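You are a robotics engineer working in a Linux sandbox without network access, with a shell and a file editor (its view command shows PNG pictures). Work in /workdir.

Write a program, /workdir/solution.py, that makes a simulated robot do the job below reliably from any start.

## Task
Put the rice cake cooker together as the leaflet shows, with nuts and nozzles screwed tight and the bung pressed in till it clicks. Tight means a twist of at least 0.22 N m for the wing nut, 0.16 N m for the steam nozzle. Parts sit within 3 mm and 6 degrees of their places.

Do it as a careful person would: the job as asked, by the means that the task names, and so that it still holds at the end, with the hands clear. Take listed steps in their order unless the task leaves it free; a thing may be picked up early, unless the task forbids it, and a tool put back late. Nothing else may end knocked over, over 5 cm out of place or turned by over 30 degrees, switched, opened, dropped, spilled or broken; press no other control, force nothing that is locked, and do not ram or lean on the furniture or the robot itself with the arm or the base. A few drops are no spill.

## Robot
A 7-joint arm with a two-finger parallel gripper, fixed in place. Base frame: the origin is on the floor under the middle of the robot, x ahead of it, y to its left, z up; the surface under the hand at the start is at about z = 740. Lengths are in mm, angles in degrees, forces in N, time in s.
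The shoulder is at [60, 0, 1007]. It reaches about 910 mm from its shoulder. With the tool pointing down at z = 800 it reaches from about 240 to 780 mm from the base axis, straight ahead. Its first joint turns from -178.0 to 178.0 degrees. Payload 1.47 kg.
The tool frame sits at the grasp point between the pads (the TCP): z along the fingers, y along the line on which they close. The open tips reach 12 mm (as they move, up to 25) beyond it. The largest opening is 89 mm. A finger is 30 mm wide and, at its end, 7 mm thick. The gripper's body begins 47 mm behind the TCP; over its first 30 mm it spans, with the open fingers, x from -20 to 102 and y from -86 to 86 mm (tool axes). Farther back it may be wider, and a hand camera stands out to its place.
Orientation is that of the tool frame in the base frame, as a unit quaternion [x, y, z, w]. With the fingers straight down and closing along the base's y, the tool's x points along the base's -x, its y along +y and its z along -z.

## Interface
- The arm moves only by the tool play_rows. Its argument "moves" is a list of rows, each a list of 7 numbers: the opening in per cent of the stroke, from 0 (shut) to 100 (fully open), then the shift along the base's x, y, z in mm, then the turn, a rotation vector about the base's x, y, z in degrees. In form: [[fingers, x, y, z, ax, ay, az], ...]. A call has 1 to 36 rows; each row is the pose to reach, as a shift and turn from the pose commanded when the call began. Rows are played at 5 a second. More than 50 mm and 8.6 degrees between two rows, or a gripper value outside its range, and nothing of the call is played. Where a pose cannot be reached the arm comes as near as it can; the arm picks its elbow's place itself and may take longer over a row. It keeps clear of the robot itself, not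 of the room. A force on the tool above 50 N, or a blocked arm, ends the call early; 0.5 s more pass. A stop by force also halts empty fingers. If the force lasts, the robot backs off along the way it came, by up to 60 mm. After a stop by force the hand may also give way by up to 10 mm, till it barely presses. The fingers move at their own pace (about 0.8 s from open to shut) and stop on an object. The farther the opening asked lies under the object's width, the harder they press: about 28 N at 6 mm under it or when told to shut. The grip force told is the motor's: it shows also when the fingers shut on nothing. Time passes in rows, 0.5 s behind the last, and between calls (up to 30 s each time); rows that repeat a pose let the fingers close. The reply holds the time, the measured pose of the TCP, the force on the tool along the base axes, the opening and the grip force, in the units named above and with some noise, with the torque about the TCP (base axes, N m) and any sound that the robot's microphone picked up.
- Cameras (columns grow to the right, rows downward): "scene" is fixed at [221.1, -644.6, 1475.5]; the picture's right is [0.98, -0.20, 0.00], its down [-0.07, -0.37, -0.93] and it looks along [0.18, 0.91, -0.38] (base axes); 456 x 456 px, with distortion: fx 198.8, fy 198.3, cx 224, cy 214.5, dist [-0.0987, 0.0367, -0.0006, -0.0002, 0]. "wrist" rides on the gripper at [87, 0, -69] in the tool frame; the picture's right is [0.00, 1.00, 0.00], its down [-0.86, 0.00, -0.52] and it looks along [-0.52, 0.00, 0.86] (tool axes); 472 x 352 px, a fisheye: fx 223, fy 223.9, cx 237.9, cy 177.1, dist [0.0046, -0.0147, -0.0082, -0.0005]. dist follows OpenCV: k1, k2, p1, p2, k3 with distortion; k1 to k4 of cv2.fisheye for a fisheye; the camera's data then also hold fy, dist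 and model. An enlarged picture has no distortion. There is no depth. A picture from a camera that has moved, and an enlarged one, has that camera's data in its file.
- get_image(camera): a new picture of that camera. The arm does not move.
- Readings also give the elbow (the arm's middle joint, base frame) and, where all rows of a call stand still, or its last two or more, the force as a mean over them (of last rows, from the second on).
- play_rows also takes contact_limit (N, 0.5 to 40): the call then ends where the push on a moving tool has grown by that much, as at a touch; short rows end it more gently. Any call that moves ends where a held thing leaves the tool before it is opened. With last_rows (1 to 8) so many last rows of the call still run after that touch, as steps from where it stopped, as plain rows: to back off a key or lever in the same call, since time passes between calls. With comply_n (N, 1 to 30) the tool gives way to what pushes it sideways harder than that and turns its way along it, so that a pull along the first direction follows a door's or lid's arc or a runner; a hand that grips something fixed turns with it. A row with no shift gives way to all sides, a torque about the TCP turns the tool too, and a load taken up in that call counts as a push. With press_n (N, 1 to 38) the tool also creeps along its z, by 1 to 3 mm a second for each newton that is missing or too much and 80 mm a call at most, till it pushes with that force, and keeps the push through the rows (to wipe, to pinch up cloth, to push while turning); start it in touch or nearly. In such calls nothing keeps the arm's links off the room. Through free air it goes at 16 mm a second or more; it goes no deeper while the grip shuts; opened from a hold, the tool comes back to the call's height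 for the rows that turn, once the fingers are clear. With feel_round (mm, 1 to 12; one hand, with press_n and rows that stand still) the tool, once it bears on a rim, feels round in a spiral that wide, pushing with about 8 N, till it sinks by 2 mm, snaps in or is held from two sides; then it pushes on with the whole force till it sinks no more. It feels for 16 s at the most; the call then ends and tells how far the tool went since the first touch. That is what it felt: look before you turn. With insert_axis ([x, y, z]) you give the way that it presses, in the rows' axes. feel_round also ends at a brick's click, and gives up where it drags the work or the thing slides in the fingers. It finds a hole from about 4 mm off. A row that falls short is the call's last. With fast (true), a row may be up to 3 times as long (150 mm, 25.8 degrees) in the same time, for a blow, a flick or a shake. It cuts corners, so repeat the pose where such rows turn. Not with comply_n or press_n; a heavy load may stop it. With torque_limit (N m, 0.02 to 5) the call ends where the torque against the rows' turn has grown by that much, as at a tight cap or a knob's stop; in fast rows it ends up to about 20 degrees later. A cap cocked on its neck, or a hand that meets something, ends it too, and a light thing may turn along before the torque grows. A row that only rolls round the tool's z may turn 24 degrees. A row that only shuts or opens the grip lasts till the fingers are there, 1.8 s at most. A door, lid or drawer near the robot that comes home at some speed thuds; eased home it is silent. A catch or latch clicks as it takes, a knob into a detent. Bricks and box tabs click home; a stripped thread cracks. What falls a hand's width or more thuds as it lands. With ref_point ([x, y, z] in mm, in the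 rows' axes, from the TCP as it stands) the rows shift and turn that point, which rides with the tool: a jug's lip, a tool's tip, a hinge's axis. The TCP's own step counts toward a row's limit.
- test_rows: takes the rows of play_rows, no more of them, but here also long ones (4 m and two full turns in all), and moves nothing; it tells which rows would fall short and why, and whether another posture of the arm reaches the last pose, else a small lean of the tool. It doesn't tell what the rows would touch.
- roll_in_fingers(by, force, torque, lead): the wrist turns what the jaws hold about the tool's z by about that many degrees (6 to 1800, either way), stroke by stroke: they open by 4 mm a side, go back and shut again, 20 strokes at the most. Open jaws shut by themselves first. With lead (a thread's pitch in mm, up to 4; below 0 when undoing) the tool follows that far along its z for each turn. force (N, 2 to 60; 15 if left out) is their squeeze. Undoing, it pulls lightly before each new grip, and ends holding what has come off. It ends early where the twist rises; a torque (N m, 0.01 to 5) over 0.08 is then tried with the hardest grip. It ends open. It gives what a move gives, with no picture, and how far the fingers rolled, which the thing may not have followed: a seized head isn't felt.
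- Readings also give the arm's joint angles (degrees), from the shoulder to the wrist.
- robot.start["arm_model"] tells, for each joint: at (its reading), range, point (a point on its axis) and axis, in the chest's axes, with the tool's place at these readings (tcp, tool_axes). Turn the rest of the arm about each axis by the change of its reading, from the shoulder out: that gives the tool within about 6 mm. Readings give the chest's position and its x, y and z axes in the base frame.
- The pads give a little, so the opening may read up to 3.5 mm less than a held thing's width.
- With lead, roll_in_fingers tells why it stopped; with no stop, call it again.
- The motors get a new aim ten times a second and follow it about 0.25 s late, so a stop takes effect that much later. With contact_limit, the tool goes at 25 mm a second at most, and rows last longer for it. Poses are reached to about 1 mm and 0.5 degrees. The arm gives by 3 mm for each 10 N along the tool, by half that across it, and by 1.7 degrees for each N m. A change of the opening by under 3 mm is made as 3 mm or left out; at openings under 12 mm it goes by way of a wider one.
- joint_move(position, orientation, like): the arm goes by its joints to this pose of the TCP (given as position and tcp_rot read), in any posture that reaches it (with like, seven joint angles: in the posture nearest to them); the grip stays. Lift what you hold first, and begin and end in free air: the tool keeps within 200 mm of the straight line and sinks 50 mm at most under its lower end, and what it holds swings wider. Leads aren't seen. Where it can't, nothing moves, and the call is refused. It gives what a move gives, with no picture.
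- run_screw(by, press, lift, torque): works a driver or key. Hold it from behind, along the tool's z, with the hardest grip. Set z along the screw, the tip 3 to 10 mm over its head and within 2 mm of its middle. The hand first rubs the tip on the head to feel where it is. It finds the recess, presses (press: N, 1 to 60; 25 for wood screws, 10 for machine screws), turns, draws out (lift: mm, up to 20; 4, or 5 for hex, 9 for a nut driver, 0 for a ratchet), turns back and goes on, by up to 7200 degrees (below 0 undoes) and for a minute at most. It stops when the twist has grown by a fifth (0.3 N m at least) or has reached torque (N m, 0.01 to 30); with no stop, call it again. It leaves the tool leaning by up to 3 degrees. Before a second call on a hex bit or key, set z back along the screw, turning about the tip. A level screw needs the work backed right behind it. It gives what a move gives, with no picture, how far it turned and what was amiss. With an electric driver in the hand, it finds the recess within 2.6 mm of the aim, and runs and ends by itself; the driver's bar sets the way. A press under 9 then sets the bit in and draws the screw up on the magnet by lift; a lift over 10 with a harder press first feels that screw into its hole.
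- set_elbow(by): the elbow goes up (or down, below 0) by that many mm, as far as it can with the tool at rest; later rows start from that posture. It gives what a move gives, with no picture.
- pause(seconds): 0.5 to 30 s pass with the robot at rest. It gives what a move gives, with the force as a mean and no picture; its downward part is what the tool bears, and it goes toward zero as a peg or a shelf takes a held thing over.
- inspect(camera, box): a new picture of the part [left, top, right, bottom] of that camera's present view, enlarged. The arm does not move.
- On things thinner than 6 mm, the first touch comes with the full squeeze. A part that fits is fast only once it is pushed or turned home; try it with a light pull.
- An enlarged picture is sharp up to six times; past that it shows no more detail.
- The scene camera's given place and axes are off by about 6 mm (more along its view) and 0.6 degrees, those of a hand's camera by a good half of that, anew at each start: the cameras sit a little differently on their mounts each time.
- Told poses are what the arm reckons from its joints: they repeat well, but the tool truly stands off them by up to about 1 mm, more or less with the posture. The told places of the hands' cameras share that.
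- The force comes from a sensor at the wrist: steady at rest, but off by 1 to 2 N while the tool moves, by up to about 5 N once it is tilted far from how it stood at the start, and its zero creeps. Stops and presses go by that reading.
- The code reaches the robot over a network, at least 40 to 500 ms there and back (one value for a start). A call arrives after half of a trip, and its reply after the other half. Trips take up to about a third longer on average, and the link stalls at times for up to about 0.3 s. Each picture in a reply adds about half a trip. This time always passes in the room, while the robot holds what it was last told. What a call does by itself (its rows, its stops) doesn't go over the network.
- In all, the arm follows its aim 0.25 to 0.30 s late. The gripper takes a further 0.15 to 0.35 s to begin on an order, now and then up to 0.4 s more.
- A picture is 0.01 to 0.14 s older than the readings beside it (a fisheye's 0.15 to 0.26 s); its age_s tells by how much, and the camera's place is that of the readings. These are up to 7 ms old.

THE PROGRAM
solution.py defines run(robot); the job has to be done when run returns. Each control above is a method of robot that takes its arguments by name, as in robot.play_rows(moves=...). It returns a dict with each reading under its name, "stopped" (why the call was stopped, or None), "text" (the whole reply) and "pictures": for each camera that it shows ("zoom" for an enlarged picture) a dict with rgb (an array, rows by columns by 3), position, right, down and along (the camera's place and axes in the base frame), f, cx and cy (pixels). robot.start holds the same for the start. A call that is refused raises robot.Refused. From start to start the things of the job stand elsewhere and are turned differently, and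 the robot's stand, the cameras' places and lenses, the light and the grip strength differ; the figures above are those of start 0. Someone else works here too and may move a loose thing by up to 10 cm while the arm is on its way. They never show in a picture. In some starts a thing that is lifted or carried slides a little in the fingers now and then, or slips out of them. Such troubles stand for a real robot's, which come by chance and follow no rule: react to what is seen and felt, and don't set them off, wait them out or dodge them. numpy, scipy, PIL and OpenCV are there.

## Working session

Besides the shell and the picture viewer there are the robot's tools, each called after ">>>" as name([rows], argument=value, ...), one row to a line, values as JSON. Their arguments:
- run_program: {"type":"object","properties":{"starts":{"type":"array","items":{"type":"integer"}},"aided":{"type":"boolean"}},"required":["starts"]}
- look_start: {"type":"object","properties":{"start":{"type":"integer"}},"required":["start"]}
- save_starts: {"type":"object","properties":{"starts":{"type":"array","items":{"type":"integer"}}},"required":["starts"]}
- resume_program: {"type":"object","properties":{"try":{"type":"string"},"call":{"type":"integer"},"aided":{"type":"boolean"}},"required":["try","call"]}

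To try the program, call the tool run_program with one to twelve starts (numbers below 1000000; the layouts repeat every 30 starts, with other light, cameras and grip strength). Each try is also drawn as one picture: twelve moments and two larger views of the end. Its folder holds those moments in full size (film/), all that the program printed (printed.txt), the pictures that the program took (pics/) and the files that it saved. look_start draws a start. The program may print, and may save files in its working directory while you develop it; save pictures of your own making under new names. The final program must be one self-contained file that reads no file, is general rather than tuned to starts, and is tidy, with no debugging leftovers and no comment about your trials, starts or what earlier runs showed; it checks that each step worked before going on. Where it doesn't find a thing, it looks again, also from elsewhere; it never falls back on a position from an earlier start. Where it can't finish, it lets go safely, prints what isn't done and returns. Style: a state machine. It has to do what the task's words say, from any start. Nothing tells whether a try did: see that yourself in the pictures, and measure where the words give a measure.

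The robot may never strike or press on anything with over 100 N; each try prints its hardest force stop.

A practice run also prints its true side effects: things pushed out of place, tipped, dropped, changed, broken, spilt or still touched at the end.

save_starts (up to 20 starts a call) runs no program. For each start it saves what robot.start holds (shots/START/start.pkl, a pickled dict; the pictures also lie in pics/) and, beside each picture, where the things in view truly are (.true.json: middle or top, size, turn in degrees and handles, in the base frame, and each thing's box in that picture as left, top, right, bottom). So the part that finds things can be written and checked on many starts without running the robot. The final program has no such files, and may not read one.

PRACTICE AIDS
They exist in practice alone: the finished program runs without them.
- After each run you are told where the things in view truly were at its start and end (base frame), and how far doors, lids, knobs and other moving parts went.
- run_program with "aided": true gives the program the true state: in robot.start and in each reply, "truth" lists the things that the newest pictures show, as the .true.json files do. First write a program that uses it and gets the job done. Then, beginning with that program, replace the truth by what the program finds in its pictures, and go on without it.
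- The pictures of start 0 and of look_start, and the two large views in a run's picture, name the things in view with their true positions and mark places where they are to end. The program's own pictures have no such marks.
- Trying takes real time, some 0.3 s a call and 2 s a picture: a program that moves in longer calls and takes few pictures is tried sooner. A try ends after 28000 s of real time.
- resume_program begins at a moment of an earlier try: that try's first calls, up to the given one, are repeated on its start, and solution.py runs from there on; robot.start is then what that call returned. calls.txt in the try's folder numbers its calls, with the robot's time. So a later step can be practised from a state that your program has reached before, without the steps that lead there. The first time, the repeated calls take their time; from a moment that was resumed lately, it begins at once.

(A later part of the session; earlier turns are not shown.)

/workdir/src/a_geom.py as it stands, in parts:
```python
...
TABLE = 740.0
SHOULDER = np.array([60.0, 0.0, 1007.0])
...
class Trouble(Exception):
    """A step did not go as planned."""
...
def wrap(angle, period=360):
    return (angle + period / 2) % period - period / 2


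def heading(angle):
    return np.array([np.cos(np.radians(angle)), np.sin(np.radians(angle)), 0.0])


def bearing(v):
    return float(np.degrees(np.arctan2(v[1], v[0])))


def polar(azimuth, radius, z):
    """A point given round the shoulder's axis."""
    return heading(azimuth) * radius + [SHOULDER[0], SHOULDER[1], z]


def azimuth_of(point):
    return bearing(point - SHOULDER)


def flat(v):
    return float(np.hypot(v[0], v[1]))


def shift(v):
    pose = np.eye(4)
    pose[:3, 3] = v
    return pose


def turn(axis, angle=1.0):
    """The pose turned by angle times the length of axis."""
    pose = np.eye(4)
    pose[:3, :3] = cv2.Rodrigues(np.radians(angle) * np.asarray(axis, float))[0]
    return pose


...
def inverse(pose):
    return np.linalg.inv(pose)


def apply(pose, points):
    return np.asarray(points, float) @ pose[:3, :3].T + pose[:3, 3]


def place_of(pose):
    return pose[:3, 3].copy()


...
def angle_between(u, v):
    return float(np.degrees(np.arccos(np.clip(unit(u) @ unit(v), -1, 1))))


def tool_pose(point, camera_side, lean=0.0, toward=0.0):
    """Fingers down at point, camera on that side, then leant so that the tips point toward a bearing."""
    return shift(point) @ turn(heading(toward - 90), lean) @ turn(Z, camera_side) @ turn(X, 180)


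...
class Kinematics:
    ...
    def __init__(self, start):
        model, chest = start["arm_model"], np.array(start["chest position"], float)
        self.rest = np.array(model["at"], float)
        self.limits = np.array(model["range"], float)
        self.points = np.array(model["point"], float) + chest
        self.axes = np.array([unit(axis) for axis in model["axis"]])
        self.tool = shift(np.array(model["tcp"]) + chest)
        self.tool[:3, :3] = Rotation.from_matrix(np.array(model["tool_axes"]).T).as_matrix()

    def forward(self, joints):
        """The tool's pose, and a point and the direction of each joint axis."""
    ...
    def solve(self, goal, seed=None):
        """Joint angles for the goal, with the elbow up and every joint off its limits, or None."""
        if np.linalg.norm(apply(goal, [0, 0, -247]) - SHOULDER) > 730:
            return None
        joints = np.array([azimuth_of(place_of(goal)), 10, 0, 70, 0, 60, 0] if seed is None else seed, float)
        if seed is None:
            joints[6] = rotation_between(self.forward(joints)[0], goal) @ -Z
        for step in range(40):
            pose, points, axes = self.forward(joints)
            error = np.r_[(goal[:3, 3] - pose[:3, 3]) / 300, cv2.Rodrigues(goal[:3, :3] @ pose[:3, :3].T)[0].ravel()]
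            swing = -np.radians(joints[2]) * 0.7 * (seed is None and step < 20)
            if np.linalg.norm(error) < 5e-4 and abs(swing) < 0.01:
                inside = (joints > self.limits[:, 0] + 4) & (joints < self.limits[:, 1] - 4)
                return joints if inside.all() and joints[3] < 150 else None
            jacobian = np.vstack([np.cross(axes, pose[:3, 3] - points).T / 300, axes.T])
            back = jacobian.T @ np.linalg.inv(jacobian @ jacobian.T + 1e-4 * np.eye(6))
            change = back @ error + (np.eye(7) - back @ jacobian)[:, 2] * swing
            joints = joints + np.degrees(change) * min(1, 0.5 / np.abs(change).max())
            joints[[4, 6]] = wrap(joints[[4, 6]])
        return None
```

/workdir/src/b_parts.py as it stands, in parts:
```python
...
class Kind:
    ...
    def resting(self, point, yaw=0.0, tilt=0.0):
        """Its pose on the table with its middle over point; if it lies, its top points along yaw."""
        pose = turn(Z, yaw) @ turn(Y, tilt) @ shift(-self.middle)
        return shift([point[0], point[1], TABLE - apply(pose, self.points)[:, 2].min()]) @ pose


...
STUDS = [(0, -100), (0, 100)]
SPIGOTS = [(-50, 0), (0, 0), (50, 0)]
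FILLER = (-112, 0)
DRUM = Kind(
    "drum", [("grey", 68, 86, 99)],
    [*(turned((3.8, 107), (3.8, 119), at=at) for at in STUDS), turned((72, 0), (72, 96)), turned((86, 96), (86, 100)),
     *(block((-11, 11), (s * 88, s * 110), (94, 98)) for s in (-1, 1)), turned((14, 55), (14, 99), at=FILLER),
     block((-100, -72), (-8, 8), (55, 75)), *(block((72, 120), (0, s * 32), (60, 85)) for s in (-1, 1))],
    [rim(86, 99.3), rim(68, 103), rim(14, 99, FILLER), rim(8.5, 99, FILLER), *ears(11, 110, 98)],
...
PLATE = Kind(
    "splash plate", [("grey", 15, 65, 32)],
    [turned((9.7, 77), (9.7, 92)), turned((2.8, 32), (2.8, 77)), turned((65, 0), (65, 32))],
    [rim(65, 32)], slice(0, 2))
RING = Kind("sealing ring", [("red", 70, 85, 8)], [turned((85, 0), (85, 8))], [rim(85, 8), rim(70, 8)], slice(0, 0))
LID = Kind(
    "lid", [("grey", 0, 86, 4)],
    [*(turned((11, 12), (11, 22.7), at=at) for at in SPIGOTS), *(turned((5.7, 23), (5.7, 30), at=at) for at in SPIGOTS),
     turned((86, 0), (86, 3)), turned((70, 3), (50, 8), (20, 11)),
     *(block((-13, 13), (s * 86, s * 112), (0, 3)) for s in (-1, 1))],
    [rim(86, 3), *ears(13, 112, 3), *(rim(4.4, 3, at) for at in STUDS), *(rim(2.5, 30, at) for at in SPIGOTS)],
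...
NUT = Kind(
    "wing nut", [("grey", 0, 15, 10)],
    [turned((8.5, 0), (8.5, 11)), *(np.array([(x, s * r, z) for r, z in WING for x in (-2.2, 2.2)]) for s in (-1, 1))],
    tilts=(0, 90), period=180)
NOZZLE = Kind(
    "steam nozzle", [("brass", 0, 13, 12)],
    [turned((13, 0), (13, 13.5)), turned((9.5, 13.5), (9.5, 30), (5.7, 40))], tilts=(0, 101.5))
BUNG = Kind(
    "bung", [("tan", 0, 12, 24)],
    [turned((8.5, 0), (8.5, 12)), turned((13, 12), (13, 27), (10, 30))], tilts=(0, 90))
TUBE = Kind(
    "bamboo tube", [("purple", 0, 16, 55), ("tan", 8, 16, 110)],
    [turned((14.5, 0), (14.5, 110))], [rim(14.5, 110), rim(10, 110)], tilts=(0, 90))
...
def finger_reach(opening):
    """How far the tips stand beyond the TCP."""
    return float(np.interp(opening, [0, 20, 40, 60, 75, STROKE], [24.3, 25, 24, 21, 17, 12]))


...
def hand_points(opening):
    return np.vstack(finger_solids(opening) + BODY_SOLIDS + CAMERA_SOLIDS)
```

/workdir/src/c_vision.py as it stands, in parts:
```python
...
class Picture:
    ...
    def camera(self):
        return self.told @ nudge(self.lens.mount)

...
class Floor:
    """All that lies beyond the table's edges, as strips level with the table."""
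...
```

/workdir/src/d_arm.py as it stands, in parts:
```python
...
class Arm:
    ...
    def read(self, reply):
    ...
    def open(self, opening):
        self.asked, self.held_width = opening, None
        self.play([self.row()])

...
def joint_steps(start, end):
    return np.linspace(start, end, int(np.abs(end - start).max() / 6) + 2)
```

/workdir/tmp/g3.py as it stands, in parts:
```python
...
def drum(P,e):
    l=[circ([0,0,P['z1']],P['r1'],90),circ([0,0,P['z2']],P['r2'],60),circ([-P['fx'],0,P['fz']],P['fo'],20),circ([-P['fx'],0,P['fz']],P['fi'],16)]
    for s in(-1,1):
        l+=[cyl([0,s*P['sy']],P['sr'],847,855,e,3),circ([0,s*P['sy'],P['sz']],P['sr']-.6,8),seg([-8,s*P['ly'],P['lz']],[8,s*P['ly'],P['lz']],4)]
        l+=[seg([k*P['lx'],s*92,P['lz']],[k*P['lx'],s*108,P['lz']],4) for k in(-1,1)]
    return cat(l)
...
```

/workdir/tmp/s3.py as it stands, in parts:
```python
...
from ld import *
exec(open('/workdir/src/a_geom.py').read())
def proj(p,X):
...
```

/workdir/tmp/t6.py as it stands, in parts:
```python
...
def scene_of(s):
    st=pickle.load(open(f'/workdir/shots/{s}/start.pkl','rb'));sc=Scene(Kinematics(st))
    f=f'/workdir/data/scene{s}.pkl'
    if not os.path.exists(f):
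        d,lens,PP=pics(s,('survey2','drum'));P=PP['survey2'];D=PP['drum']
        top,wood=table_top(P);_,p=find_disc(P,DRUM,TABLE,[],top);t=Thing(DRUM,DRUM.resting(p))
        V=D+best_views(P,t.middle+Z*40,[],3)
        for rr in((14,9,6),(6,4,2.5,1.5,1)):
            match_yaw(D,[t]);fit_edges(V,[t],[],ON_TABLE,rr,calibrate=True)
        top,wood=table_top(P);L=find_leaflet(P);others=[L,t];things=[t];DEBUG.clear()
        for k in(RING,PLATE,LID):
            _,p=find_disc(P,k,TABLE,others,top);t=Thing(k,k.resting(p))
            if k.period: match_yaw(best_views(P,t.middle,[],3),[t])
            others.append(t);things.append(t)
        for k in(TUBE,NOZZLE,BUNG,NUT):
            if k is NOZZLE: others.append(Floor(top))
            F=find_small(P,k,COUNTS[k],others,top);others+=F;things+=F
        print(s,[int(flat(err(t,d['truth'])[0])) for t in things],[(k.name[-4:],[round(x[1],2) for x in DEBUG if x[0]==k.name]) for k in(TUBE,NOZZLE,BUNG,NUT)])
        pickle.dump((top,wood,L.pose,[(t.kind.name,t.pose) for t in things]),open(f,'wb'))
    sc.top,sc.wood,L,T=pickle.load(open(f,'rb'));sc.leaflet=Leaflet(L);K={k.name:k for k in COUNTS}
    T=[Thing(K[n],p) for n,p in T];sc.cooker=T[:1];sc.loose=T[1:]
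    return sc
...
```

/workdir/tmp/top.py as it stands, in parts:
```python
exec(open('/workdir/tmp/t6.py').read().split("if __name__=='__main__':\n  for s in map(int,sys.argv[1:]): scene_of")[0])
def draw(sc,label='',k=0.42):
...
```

```bash
cd /workdir
python3 - <<'E'
import re
s=open('src/a_geom.py').read()
s=s.replace("""                inside = (joints > self.limits[:, 0] + 4) & (joints < self.limits[:, 1] - 4)
                return joints if inside.all() and joints[3] < 150 else None
""","""                return joints if ((joints > self.limits[:, 0]) & (joints < self.limits[:, 1])).all() else None
""")
s=s.replace('''and every joint off its limits, or None''','''and every joint in its range, or None''')
s=s.replace("""        self.limits = np.array(model["range"], float)
""","""        self.limits = np.array(model["range"], float) + np.outer([4, 4, 4, 0, 4, 4, 4], [1, -1])
""")
open('src/a_geom.py','w').write(s)
E
cat > src/e_plan.py <<'E'


# ---------------------------------------------------------------- what is where, and where the arm can go

class Seat:
    """Where a part belongs in the drum's frame, and the part once it is there."""

    def __init__(self, kind, x, y, z):
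        self.kind, self.place, self.thing, self.done = kind, np.array([x, y, z], float), None, False


class Scene:
    """The loose parts, the drum with its seats in the leaflet's order, the leaflet and the table."""

    def __init__(self, kinematics):
        self.kinematics = kinematics
        self.loose, self.drum, self.leaflet, self.top = [], None, None, None
        self.seats = [Seat(PLATE, 0, 0, 5), Seat(RING, 0, 0, 100), Seat(LID, 0, 0, 108),
                      *(Seat(NUT, *at, 112) for at in STUDS), *(Seat(NOZZLE, *at, 131) for at in SPIGOTS),
                      Seat(BUNG, *FILLER, 88), *(Seat(TUBE, *at, 145) for at in SPIGOTS)]

    @property
    def cooker(self):
        return [self.drum] * (self.drum is not None) + [seat.thing for seat in self.seats if seat.thing]

    def seat_pose(self, seat, spin=0.0):
        return self.drum.pose @ shift(seat.place) @ turn(Z, spin)

    def things(self, but=()):
        return [thing for thing in self.cooker + self.loose if thing not in but]

    def backdrop(self, but=()):
        """All that is not bare table in a picture, but for these things."""
        return self.things(but) + [Floor(self.top)] + [self.leaflet] * (self.leaflet is not None)

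    def room(self, but=()):
        return Room(self, self.things(but))


class Room:
    """A fixed set of obstacles against which poses and ways of the arm are tried."""
    COLUMN = (*SHOULDER[:2], 75, 0, 1100)

    def __init__(self, scene, things):
        self.leaflet, self.kinematics = scene.leaflet, scene.kinematics
        self.posts = np.vstack([self.COLUMN, *(thing.posts() for thing in things)])

    def distances(self, points, first=0):
        low, high, posts = points.min(0) - 120, points.max(0) + 120, self.posts[first:]
        posts = posts[(posts[:, 4] > low[2]) & ((posts[:, :2] + posts[:, 2:3] > low[:2]) &
                                                (posts[:, :2] - posts[:, 2:3] < high[:2])).all(1)]
        aside = np.hypot(points[:, :1] - posts[:, 0], points[:, 1:2] - posts[:, 1]) - posts[:, 2]
        gaps = np.maximum(aside, points[:, 2:] - posts[:, 4]).min(axis=1, initial=120)
        return gaps if self.leaflet is None else np.minimum(gaps, self.leaflet.distances(points) - 12)

    def gap(self, tool, opening, load=None):
        """The least distance from the hand, and from points that ride with it, to any obstacle."""
        hand = hand_points(opening)
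        points = apply(tool, hand if load is None else np.vstack([hand, load]))
        return min(self.distances(points).min(), apply(tool, hand[hand[:, 2] < -40])[:, 2].min() - TABLE)

    def arm_gap(self, joints):
        tool, points, _ = self.kinematics.forward(joints)
        centres = np.vstack([np.linspace(points[3], points[5], 6), apply(tool, [Z * -170, Z * -205, Z * -240])])
        return min(self.distances(centres, first=1).min(), centres[:, 2].min() - TABLE) - 52

    def gap_along(self, poses, opening, load=None):
        """The least gap on straight lines through the poses; below 0 if one of them is out of reach."""
        gap = min(self.gap(shift((place_of(b) - place_of(a)) * share) @ a, opening, load)
                  for a, b in zip(poses, poses[1:] + poses[-1:]) for share in (0, 0.5))
        for pose in (poses[0], poses[-1]) if gap > 0 else ():
            outward = heading(azimuth_of(place_of(pose)))
            joints = self.kinematics.solve(shift(outward * 4) @ pose)
            gap = -1 if joints is None else min(gap, self.arm_gap(joints))
        return gap

    def route(self, joints, goal, opening, load=None):
        """Joint angles to pass on a free way from these ones to the goal."""
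        start, end = self.kinematics.forward(joints)[0], self.kinematics.solve(goal)
        if end is None:
            raise Trouble("a pose is out of reach")

        def gap(step):
            tool = self.kinematics.forward(step)[0]
            lowest = apply(tool, np.vstack([Z * 25] if load is None else [Z * 25, load]))[:, 2].min()
            return min(self.gap(tool, opening, load), self.arm_gap(step), lowest - TABLE)

        def raised(pose, height):
            outward = heading(azimuth_of(place_of(pose))) * np.sign(400 - flat(place_of(pose) - SHOULDER))
            options = (self.kinematics.solve(shift(Z * height + outward * aside) @ pose) for aside in range(0, 240, 20))
            return list(itertools.islice((option for option in options if option is not None), 1 if height else 0))

        def legs(a, b):
            """Splits a swing that bulges far from the straight line."""
            ends = [place_of(self.kinematics.forward(step)[0]) for step in (a, (a + b) / 2, b)]
            bulge = ends[1] - (ends[0] + ends[2]) / 2
            straight = np.linalg.norm(bulge) < 150 and ends[1][2] > min(ends[0][2], ends[2][2]) - 25
            return [b] if straight else legs(a, (a + b) / 2) + legs((a + b) / 2, b)

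        wanted, best = min(25, gap(joints) - 1, gap(end) - 1), (-np.inf, None)
        for first, last in ((0, 0), (70, 0), (0, 70), (70, 70), (150, 70), (70, 150), (150, 150), (240, 240)):
            stops = [joints, *raised(start, first), *raised(goal, last), end]
            least = min(gap(step) for a, b in zip(stops, stops[1:]) for step in joint_steps(a, b))
            best = max(best, (least, stops), key=lambda pair: pair[0])
            if least >= wanted:
                break
        if best[0] < min(wanted, 5):
            raise Trouble("there is no free way for the arm")
        return [stop for a, b in zip(best[1], best[1][1:]) for stop in legs(a, b)]


# ---------------------------------------------------------------- grasps

# For an upright part: the width between the pads, the opening on the way in, the height of the fingers' ends.
GRIPS = {PLATE: (19.5, 44, 73), RING: (15.3, 30, 1.5), LID: (21.6, 40, 12), NUT: (3.9, 24, 12.5),
         NOZZLE: (26, 40, 3), BUNG: (25.5, 40, 15), TUBE: (30, 46, 80)}
# For a lying part: the width, the opening, and how far from its foot the fingers' lower corner and their middle go.
LYING_GRIPS = {NUT: (39.9, 51, 26, 15.7), NOZZLE: (26, 38, 26, 8), BUNG: (25.5, 38, 30, 19), TUBE: (30, 44, 104, 55)}
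LEANS = (0, 12, -12, 24, -24, 36, 44)


class Grasp:
    """A way to hold a part: the tool's pose in the part's frame, the widths, and how the hand comes in."""

    def __init__(self, thing, tool, width, opening, cost=0.0):
        self.kind, self.on_part = thing.kind, inverse(thing.pose) @ tool
        self.width, self.opening, self.cost, self.slanted = width, opening, cost, False

    @property
    def load(self):
        return apply(inverse(self.on_part), self.kind.points)

    def way_in(self, tool):
        """The hover, a pose with the fingers just over the part, and the tool's pose itself."""
        ends = apply(tool, hand_points(self.opening))[:, 2].min()
        near = shift(Z * (apply(tool, self.load)[:, 2].max() + 8 - ends)) @ tool
        return [near @ shift(Z * -55) if self.slanted else shift(Z * 55) @ near, near, tool]


def pinch(point, camera_side, lean, width, inset=None):
    """The tool's pose with its fingers' ends down to point. A lean over 0 raises the camera.

    The plumb line through point crosses the ends inset mm from their lower corner.
    """
    inset = 15 - 10 * min(1, abs(lean) / 20) if inset is None else inset
    pad = np.array([-np.sign(lean) * (15 - inset), 0, finger_reach(width)])
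    return tool_pose(point + Z * inset * abs(np.sin(np.radians(lean))), camera_side, lean, camera_side) @ shift(-pad)


def upright_grasps(thing, leans):
    width, opening, height = GRIPS[thing.kind]
    outward = azimuth_of(thing.middle)
    sides = thing.yaw + np.array([0, 180]) if thing.kind is NUT else outward + np.arange(0, 360, 15)
    for side, lean in itertools.product(sides + 90 * (thing.kind is NUT), leans):
        for wall in (-90, 90) if thing.kind is RING else (0,):
            point = place_of(thing.pose) + Z * height + (heading(side + wall) * 77.5 if wall else 0)
            cost = abs(lean) / 2 + (lean < 0) * 3 + abs(wrap(side - outward)) / 60
            if thing.kind is LID:
                cost += abs(wrap(side - thing.yaw, 180)) / 15
            yield Grasp(thing, pinch(point, side, lean, width), width, opening, cost)


def stand_up_grasps(thing):
    """The grasp from over the top end of a lying part, after which a lean of the tool stands it up."""
    width, opening, along, _ = LYING_GRIPS[thing.kind]
    side = bearing(thing.pose[:3, 2])
    point = (place_of(thing.pose) + heading(side) * along) * (1, 1, 0) + Z * (TABLE + 0.8)
    yield Grasp(thing, pinch(point, side, -18, width, 0), width, opening)


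def shifting_grasps(thing):
    """Grasps that only serve to carry a part to another place on the table."""
    if thing.tilt < 45:
        yield from upright_grasps(thing, LEANS)
        return
    width, opening, _, along = LYING_GRIPS[thing.kind]
    holds = [(along, 0, width, opening)] + [(11.2, 90, 22.5, 34)] * (thing.kind is NUT)
    for (along, across, width, opening), side, lean in itertools.product(holds, (0, 180), LEANS):
        point = apply(thing.pose, Z * along) * (1, 1, 0) + Z * (TABLE + 0.8)
        tool = pinch(point, bearing(thing.pose[:3, 2]) + across + side, lean, width)
        yield Grasp(thing, tool, width, opening, abs(lean) / 8 + across / 20)


def feasible(scene, thing, grasps):
    """Those of the grasps that can be made, the best first."""
    room, found = scene.room([thing]), []
    needed = min(3, room.distances(apply(thing.pose, thing.kind.points)).min() - 1)
    for grasp in sorted(grasps, key=lambda grasp: grasp.cost):
        if len(found) > 5 and grasp.cost - 8 > found[5].cost:
            break
        tool = thing.pose @ grasp.on_part
        for grasp.slanted in (True, False) if tool[2, 2] > -0.99 else (False,):
            way = grasp.way_in(tool)
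            gap = room.gap_along(way, grasp.opening)
            if gap > 3 and min(room.distances(apply(pose, grasp.load)).min() for pose in way) > needed:
                grasp.cost -= min(gap, 24) / 3
                found.append(grasp)
                break
    return sorted(found, key=lambda grasp: grasp.cost)


# ---------------------------------------------------------------- plans

class Plan:
    """A part to take and where it goes: to its seat with a spin, or by a goal of the tool to a rest on the table."""

    def __init__(self, thing, grasp, spin=None, goal=None, rest=None):
        self.thing, self.grasp, self.spin, self.goal, self.rest = thing, grasp, spin, goal, rest


# How high over its seat a part's foot is clear of what it goes on.
ENTRY = {PLATE: 114, RING: 19, LID: 11, NUT: 7, NOZZLE: 7, BUNG: 11, TUBE: 26}


def seat_way(scene, seat, grasp, spin):
    """The hover over a seat, a pose just short of entering, and the tool's pose with the part seated."""
    tool = scene.seat_pose(seat, spin) @ grasp.on_part
    hovers = [shift(Z * (ENTRY[seat.kind] + height)) @ tool for height in (45, 30, 18, 8)]
    reachable = [pose for pose in hovers if scene.kinematics.solve(shift(heading(azimuth_of(place_of(pose))) * 4) @ pose) is not None]
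    return [(reachable + hovers)[0], shift(Z * (ENTRY[seat.kind] + 4)) @ tool, tool]


def seat_spin(scene, seat, thing, grasp):
    """How to turn the part on its seat so that the hand has room to work, or None."""
    room = scene.room([thing, *(other for other in scene.cooker if other.kind in (DRUM, PLATE, RING, LID))])
    outward = azimuth_of(place_of(scene.seat_pose(seat))) - scene.drum.yaw
    camera_side = bearing(grasp.on_part[:3, 0])
    if seat.kind is LID:
        sides = [camera_side, camera_side + 180]
    elif seat.kind is NUT:
        sides = [outward + 90]
    else:
        sides = outward + np.arange(0, 360, 30) if seat.kind in (PLATE, RING) else [0, 180]
    for side in sorted(sides, key=lambda side: abs(wrap(side - outward))):
        way = seat_way(scene, seat, grasp, side - camera_side)
        if room.gap_along(way, grasp.opening) > 3 and min(room.distances(apply(pose, grasp.load)).min() for pose in way[:2]) > 0:
            return side - camera_side
    return None


def seating_grasps(scene, thing):
    leans = (0,) if thing.kind in (NUT, NOZZLE, BUNG) else LEANS if thing.kind is LID else LEANS[:5]
    return feasible(scene, thing, upright_grasps(thing, leans)) if thing.tilt < 45 else []


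def ready(scene, thing):
    """Whether the part could be taken for its next step from where it rests."""
    return bool(feasible(scene, thing, upright_grasps(thing, (0,)) if thing.tilt < 45 else stand_up_grasps(thing)))


def free_spots(scene, thing, room):
    """Places on bare table for the thing, the roomiest first."""
    border = cv2.distanceTransform(scene.top, cv2.DIST_L2, 5) * TABLE_GRID.cell
    spots = np.array([polar(azimuth, radius, TABLE) for azimuth in range(-150, 151, 4) for radius in range(380, 690, 30)])
    cells = np.round(TABLE_GRID.cells(spots)).astype(int).clip(0, np.array(TABLE_GRID.size) - 1)
    size = np.linalg.norm(thing.kind.points[:, :2], axis=1).max()
    spots = spots[border[cells[:, 1], cells[:, 0]] > size + 60]
    gaps = np.array([room.distances(spot[None])[0] for spot in spots]) - size
    merit = np.minimum(gaps, 100) - np.linalg.norm(spots - thing.middle, axis=1) / 25
    return [spots[k] for k in np.argsort(-merit) if gaps[k] > (45 if size < 30 else 8)]


def set_down(scene, thing, grasp, stand_up=False, away_from=None):
    """A plan that sets the thing down on free table, ready for its next step, or None."""
    room, held = scene.room([thing]), thing.pose @ grasp.on_part
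    middle, before = apply(inverse(grasp.on_part), thing.kind.middle), thing.pose
    for spot in free_spots(scene, thing, room):
        if flat(spot - thing.middle) < 60 or away_from is not None and flat(spot - away_from.middle) < 180:
            continue
        outward = azimuth_of(spot)
        if stand_up:
            lean = angle_between(grasp.on_part[:3, 2], -Z) if thing.kind is TUBE else 62
            tools = [tool_pose(spot, outward + side, lean, outward + side) for side in (0, 25, -25)]
        else:
            tools = [turn(Z, outward + side - bearing(held[:3, 0])) @ held for side in (0, 50, -50, 100, -100, 150, -150)]
        for tool in tools:
            tool = shift((spot - apply(tool, middle)) * (1, 1, 0) + Z * (TABLE - apply(tool, grasp.load)[:, 2].min())) @ tool
            if room.gap_along([shift(Z * 80) @ tool, tool], grasp.opening + 4) < (6 if stand_up else 12):
                continue
            rest = tool @ inverse(grasp.on_part)
            thing.pose = rest = thing.kind.resting(spot, bearing(rest[:3, 1]) - 90) if stand_up else rest
            good = ready(scene, thing)
            thing.pose = before
            if good:
                return Plan(thing, grasp, goal=tool, rest=rest)
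    return None


def transfers(scene, things, away_from=None):
    """Plans that stand one of the things up, and then plans that shift one."""
    for stand_up, thing in itertools.product((True, False), things):
        if thing.tilt > 45 or not stand_up:
            for grasp in feasible(scene, thing, stand_up_grasps(thing) if stand_up else shifting_grasps(thing))[:3]:
                plan = set_down(scene, thing, grasp, stand_up, away_from)
                if plan:
                    yield plan


def plans(scene, seat):
    """All ways on toward filling the seat, the most direct first; the last ones clear neighbours away."""
    things = [thing for thing in scene.loose if thing.kind is seat.kind]
    for thing in things:
        for grasp in seating_grasps(scene, thing)[:8]:
            spin = seat_spin(scene, seat, thing, grasp)
            if spin is not None:
                yield Plan(thing, grasp, spin)
    yield from transfers(scene, things)
    pairs = [(thing, other) for thing in things for other in scene.loose
             if other is not thing and other.kind.radius < 60 and flat(other.middle - thing.middle) < 170]

    def merit(pair):
        scene.loose.remove(pair[1])
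        freed = bool(feasible(scene, pair[0], shifting_grasps(pair[0])))
        scene.loose.append(pair[1])
        return not freed, flat(pair[1].middle - pair[0].middle)

    for thing, other in sorted(pairs, key=merit):
        yield from transfers(scene, [other], thing)
E
sed -i 's/SPIGOTS = \[(-50, 0), (0, 0), (50, 0)\]/SPIGOTS = [(0, 0), (-50, 0), (50, 0)]/' src/b_parts.py
python3 - <<'E'
s=open('/workdir/tmp/t6.py').read()
s=s.replace("sc.top,sc.wood,L,T=","sc.top,_,L,T=").replace("sc.cooker=T[:1]","sc.drum=T[0]")
open('/workdir/tmp/t6.py','w').write(s)
E
cat > tmp/p2.py <<'E'
exec(open('/workdir/tmp/t6.py').read().split("if __name__=='__main__':\n  for s in map(int,sys.argv[1:]): scene_of")[0])
for s in map(int,sys.argv[1:]):
    sc=scene_of(s);t0=time.time();out=[];kin=sc.kinematics;q=kin.rest.copy();legs=0;worst=0
    def go(goal,opening,load=None,but=()):
        global q,legs
        try: R=sc.room(but).route(q,goal,opening,load);legs+=len(R);q=R[-1]
        except Trouble as e: out.append(f'<{e}>');q=kin.solve(goal) if kin.solve(goal) is not None else q
    for seat in sc.seats:
        if seat.kind is NUT:
            far=max(flat(place_of(sc.seat_pose(x))-SHOULDER) for x in sc.seats)
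            if far>701:
                m=shift(heading(azimuth_of(sc.drum.middle))*(700-far))
                for t in sc.cooker: t.pose=m@t.pose
                out.append('PULL')
        for n in range(8):
            t1=time.time();p=next(plans(sc,seat),None);worst=max(worst,time.time()-t1)
            if p is None: out.append(seat.kind.name+' FAIL');break
            t=p.thing;tool=t.pose@p.grasp.on_part;go(p.grasp.way_in(tool)[0],p.grasp.opening);lean=round(angle_between(tool[:3,2],-Z))
            if p.goal is None:
                w=seat_way(sc,seat,p.grasp,p.spin);go(w[0],p.grasp.width,p.grasp.load,[t])
                t.pose=sc.seat_pose(seat,p.spin);seat.thing=t;sc.loose.remove(t);out.append(seat.kind.name.split()[-1][:3].upper()+(str(lean) if lean else ''));break
            go(shift(Z*80)@p.goal,p.grasp.width,p.grasp.load,[t])
            up=t.tilt>45;t.pose=p.rest;out.append(('up' if up and t.tilt<45 else 'sh%d'%lean)+('' if t.kind is seat.kind else '-'+t.kind.name[-4:])+'@%d'%flat(t.middle-SHOULDER))
    print(s,' '.join(out),'legs',legs,'%.0fs worst %.1f'%(time.time()-t0,worst),flush=True)
E
(python3 tmp/p2.py $(seq 0 9) > tmp/o1 2>&1 & python3 tmp/p2.py $(seq 10 19) > tmp/o2 2>&1; wait); cat tmp/o1 tmp/o2
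```

```text
0 PLA12 RIN LID24 PULL up@560 NUT sh0@499 up@560 NUT up@499 NOZ sh0-bung@590 steam nozzle FAIL steam nozzle FAIL BUN TUB TUB TUB legs 50 6s worst 1.0
1 PLA RIN LID sh0@530 up@590 NUT sh36@380 up@440 NUT up@470 NOZ up@440 NOZ sh0@380 up@440 NOZ BUN TUB TUB TUB legs 66 3s worst 0.3
2 PLA RIN LID36 up@620 NUT up@440 NUT up@440 NOZ up@440 NOZ sh12@500 up@440 NOZ sh12@650 BUN TUB12 TUB TUB legs 69 5s worst 0.7
3 PLA RIN LID NUT up@680 NUT up@499 NOZ up@440 NOZ sh24@440 up@499 NOZ BUN TUB TUB TUB legs 64 3s worst 0.3
4 PLA RIN LID up@440 NUT sh0@379 up@440 NUT up@620 NOZ up@590 NOZ up@560 NOZ BUN TUB TUB TUB legs 59 3s worst 0.3
5 PLA RIN LID up@650 NUT up@440 NUT sh0-tube@650 sh24@380 up@440 NOZ sh0-tube@650 up@650 NOZ up@470 NOZ BUN TUB TUB TUB legs 71 5s worst 1.2
6 PLA RIN LID12 up@650 NUT sh12@680 up@620 NUT up@440 NOZ up@440 NOZ sh12@680 up@650 NOZ BUN TUB TUB TUB legs 68 3s worst 0.3
7 PLA RIN LID up@590 NUT up@590 NUT sh12@589 up@650 NOZ sh12@650 up@590 NOZ sh12@590 up@650 NOZ sh12@680 BUN TUB TUB TUB legs 61 3s worst 0.2
8 PLA RIN LID12 NUT sh12@679 up@680 NUT up@680 NOZ up@650 NOZ up@680 NOZ BUN TUB TUB TUB legs 58 3s worst 0.3
9 PLA RIN LID24 up@440 NUT sh24@380 up@440 NUT up@440 NOZ up@470 NOZ sh24@470 up@440 NOZ BUN TUB12 TUB TUB legs 78 5s worst 0.3
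10 PLA12 RIN LID12 up@620 NUT up@680 NUT up@470 NOZ up@440 NOZ sh0@680 up@680 NOZ BUN TUB TUB TUB legs 65 5s worst 0.6
11 PLA RIN LID up@530 NUT sh0@530 up@590 NUT up@470 NOZ up@499 NOZ sh0@679 up@620 NOZ sh24@679 BUN TUB TUB TUB legs 70 3s worst 0.4
12 PLA RIN LID up@440 NUT sh12@470 up@619 NUT up@500 NOZ up@440 NOZ sh12@380 up@440 NOZ BUN TUB TUB TUB legs 67 3s worst 0.2
13 PLA RIN LID up@500 NUT sh0@650 up@680 NUT up@440 NOZ up@440 NOZ sh12@380 up@440 NOZ BUN TUB TUB TUB legs 65 4s worst 0.4
14 PLA12 RIN LID12 up@530 NUT sh0@470 up@530 NUT up@470 NOZ sh44@530 up@470 NOZ sh24@469 up@470 NOZ BUN TUB12 TUB TUB legs 79 5s worst 0.3
15 PLA RIN LID sh36@380 up@440 NUT sh12@590 up@680 NUT up@440 NOZ up@680 NOZ sh44@560 up@620 NOZ BUN TUB TUB TUB legs 70 5s worst 0.3
16 PLA RIN LID sh24@619 up@680 NUT sh0@619 up@680 NUT sh36@619 up@650 NOZ sh12@620 up@680 NOZ sh44@409 up@440 NOZ sh12@680 BUN TUB TUB TUB legs 82 4s worst 0.3
17 PLA RIN LID up@470 NUT sh0-tube@620 sh12@679 up@500 NUT up@440 NOZ up@440 NOZ up@620 NOZ sh12@679 BUN TUB TUB sh0@589 sh0@650 sh0@589 sh0@650 sh0@589 sh0@650 sh0@589 sh0@650 legs 84 8s worst 0.7
18 PLA RIN LID up@470 NUT sh44@560 up@620 NUT up@530 NOZ up@530 NOZ up@530 NOZ BUN TUB TUB TUB legs 61 3s worst 0.6
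19 PLA RIN LID36 up@440 NUT sh36@470 up@680 NUT up@440 NOZ up@650 NOZ sh24@409 up@440 NOZ BUN TUB12 TUB TUB legs 75 5s worst 0.9
```

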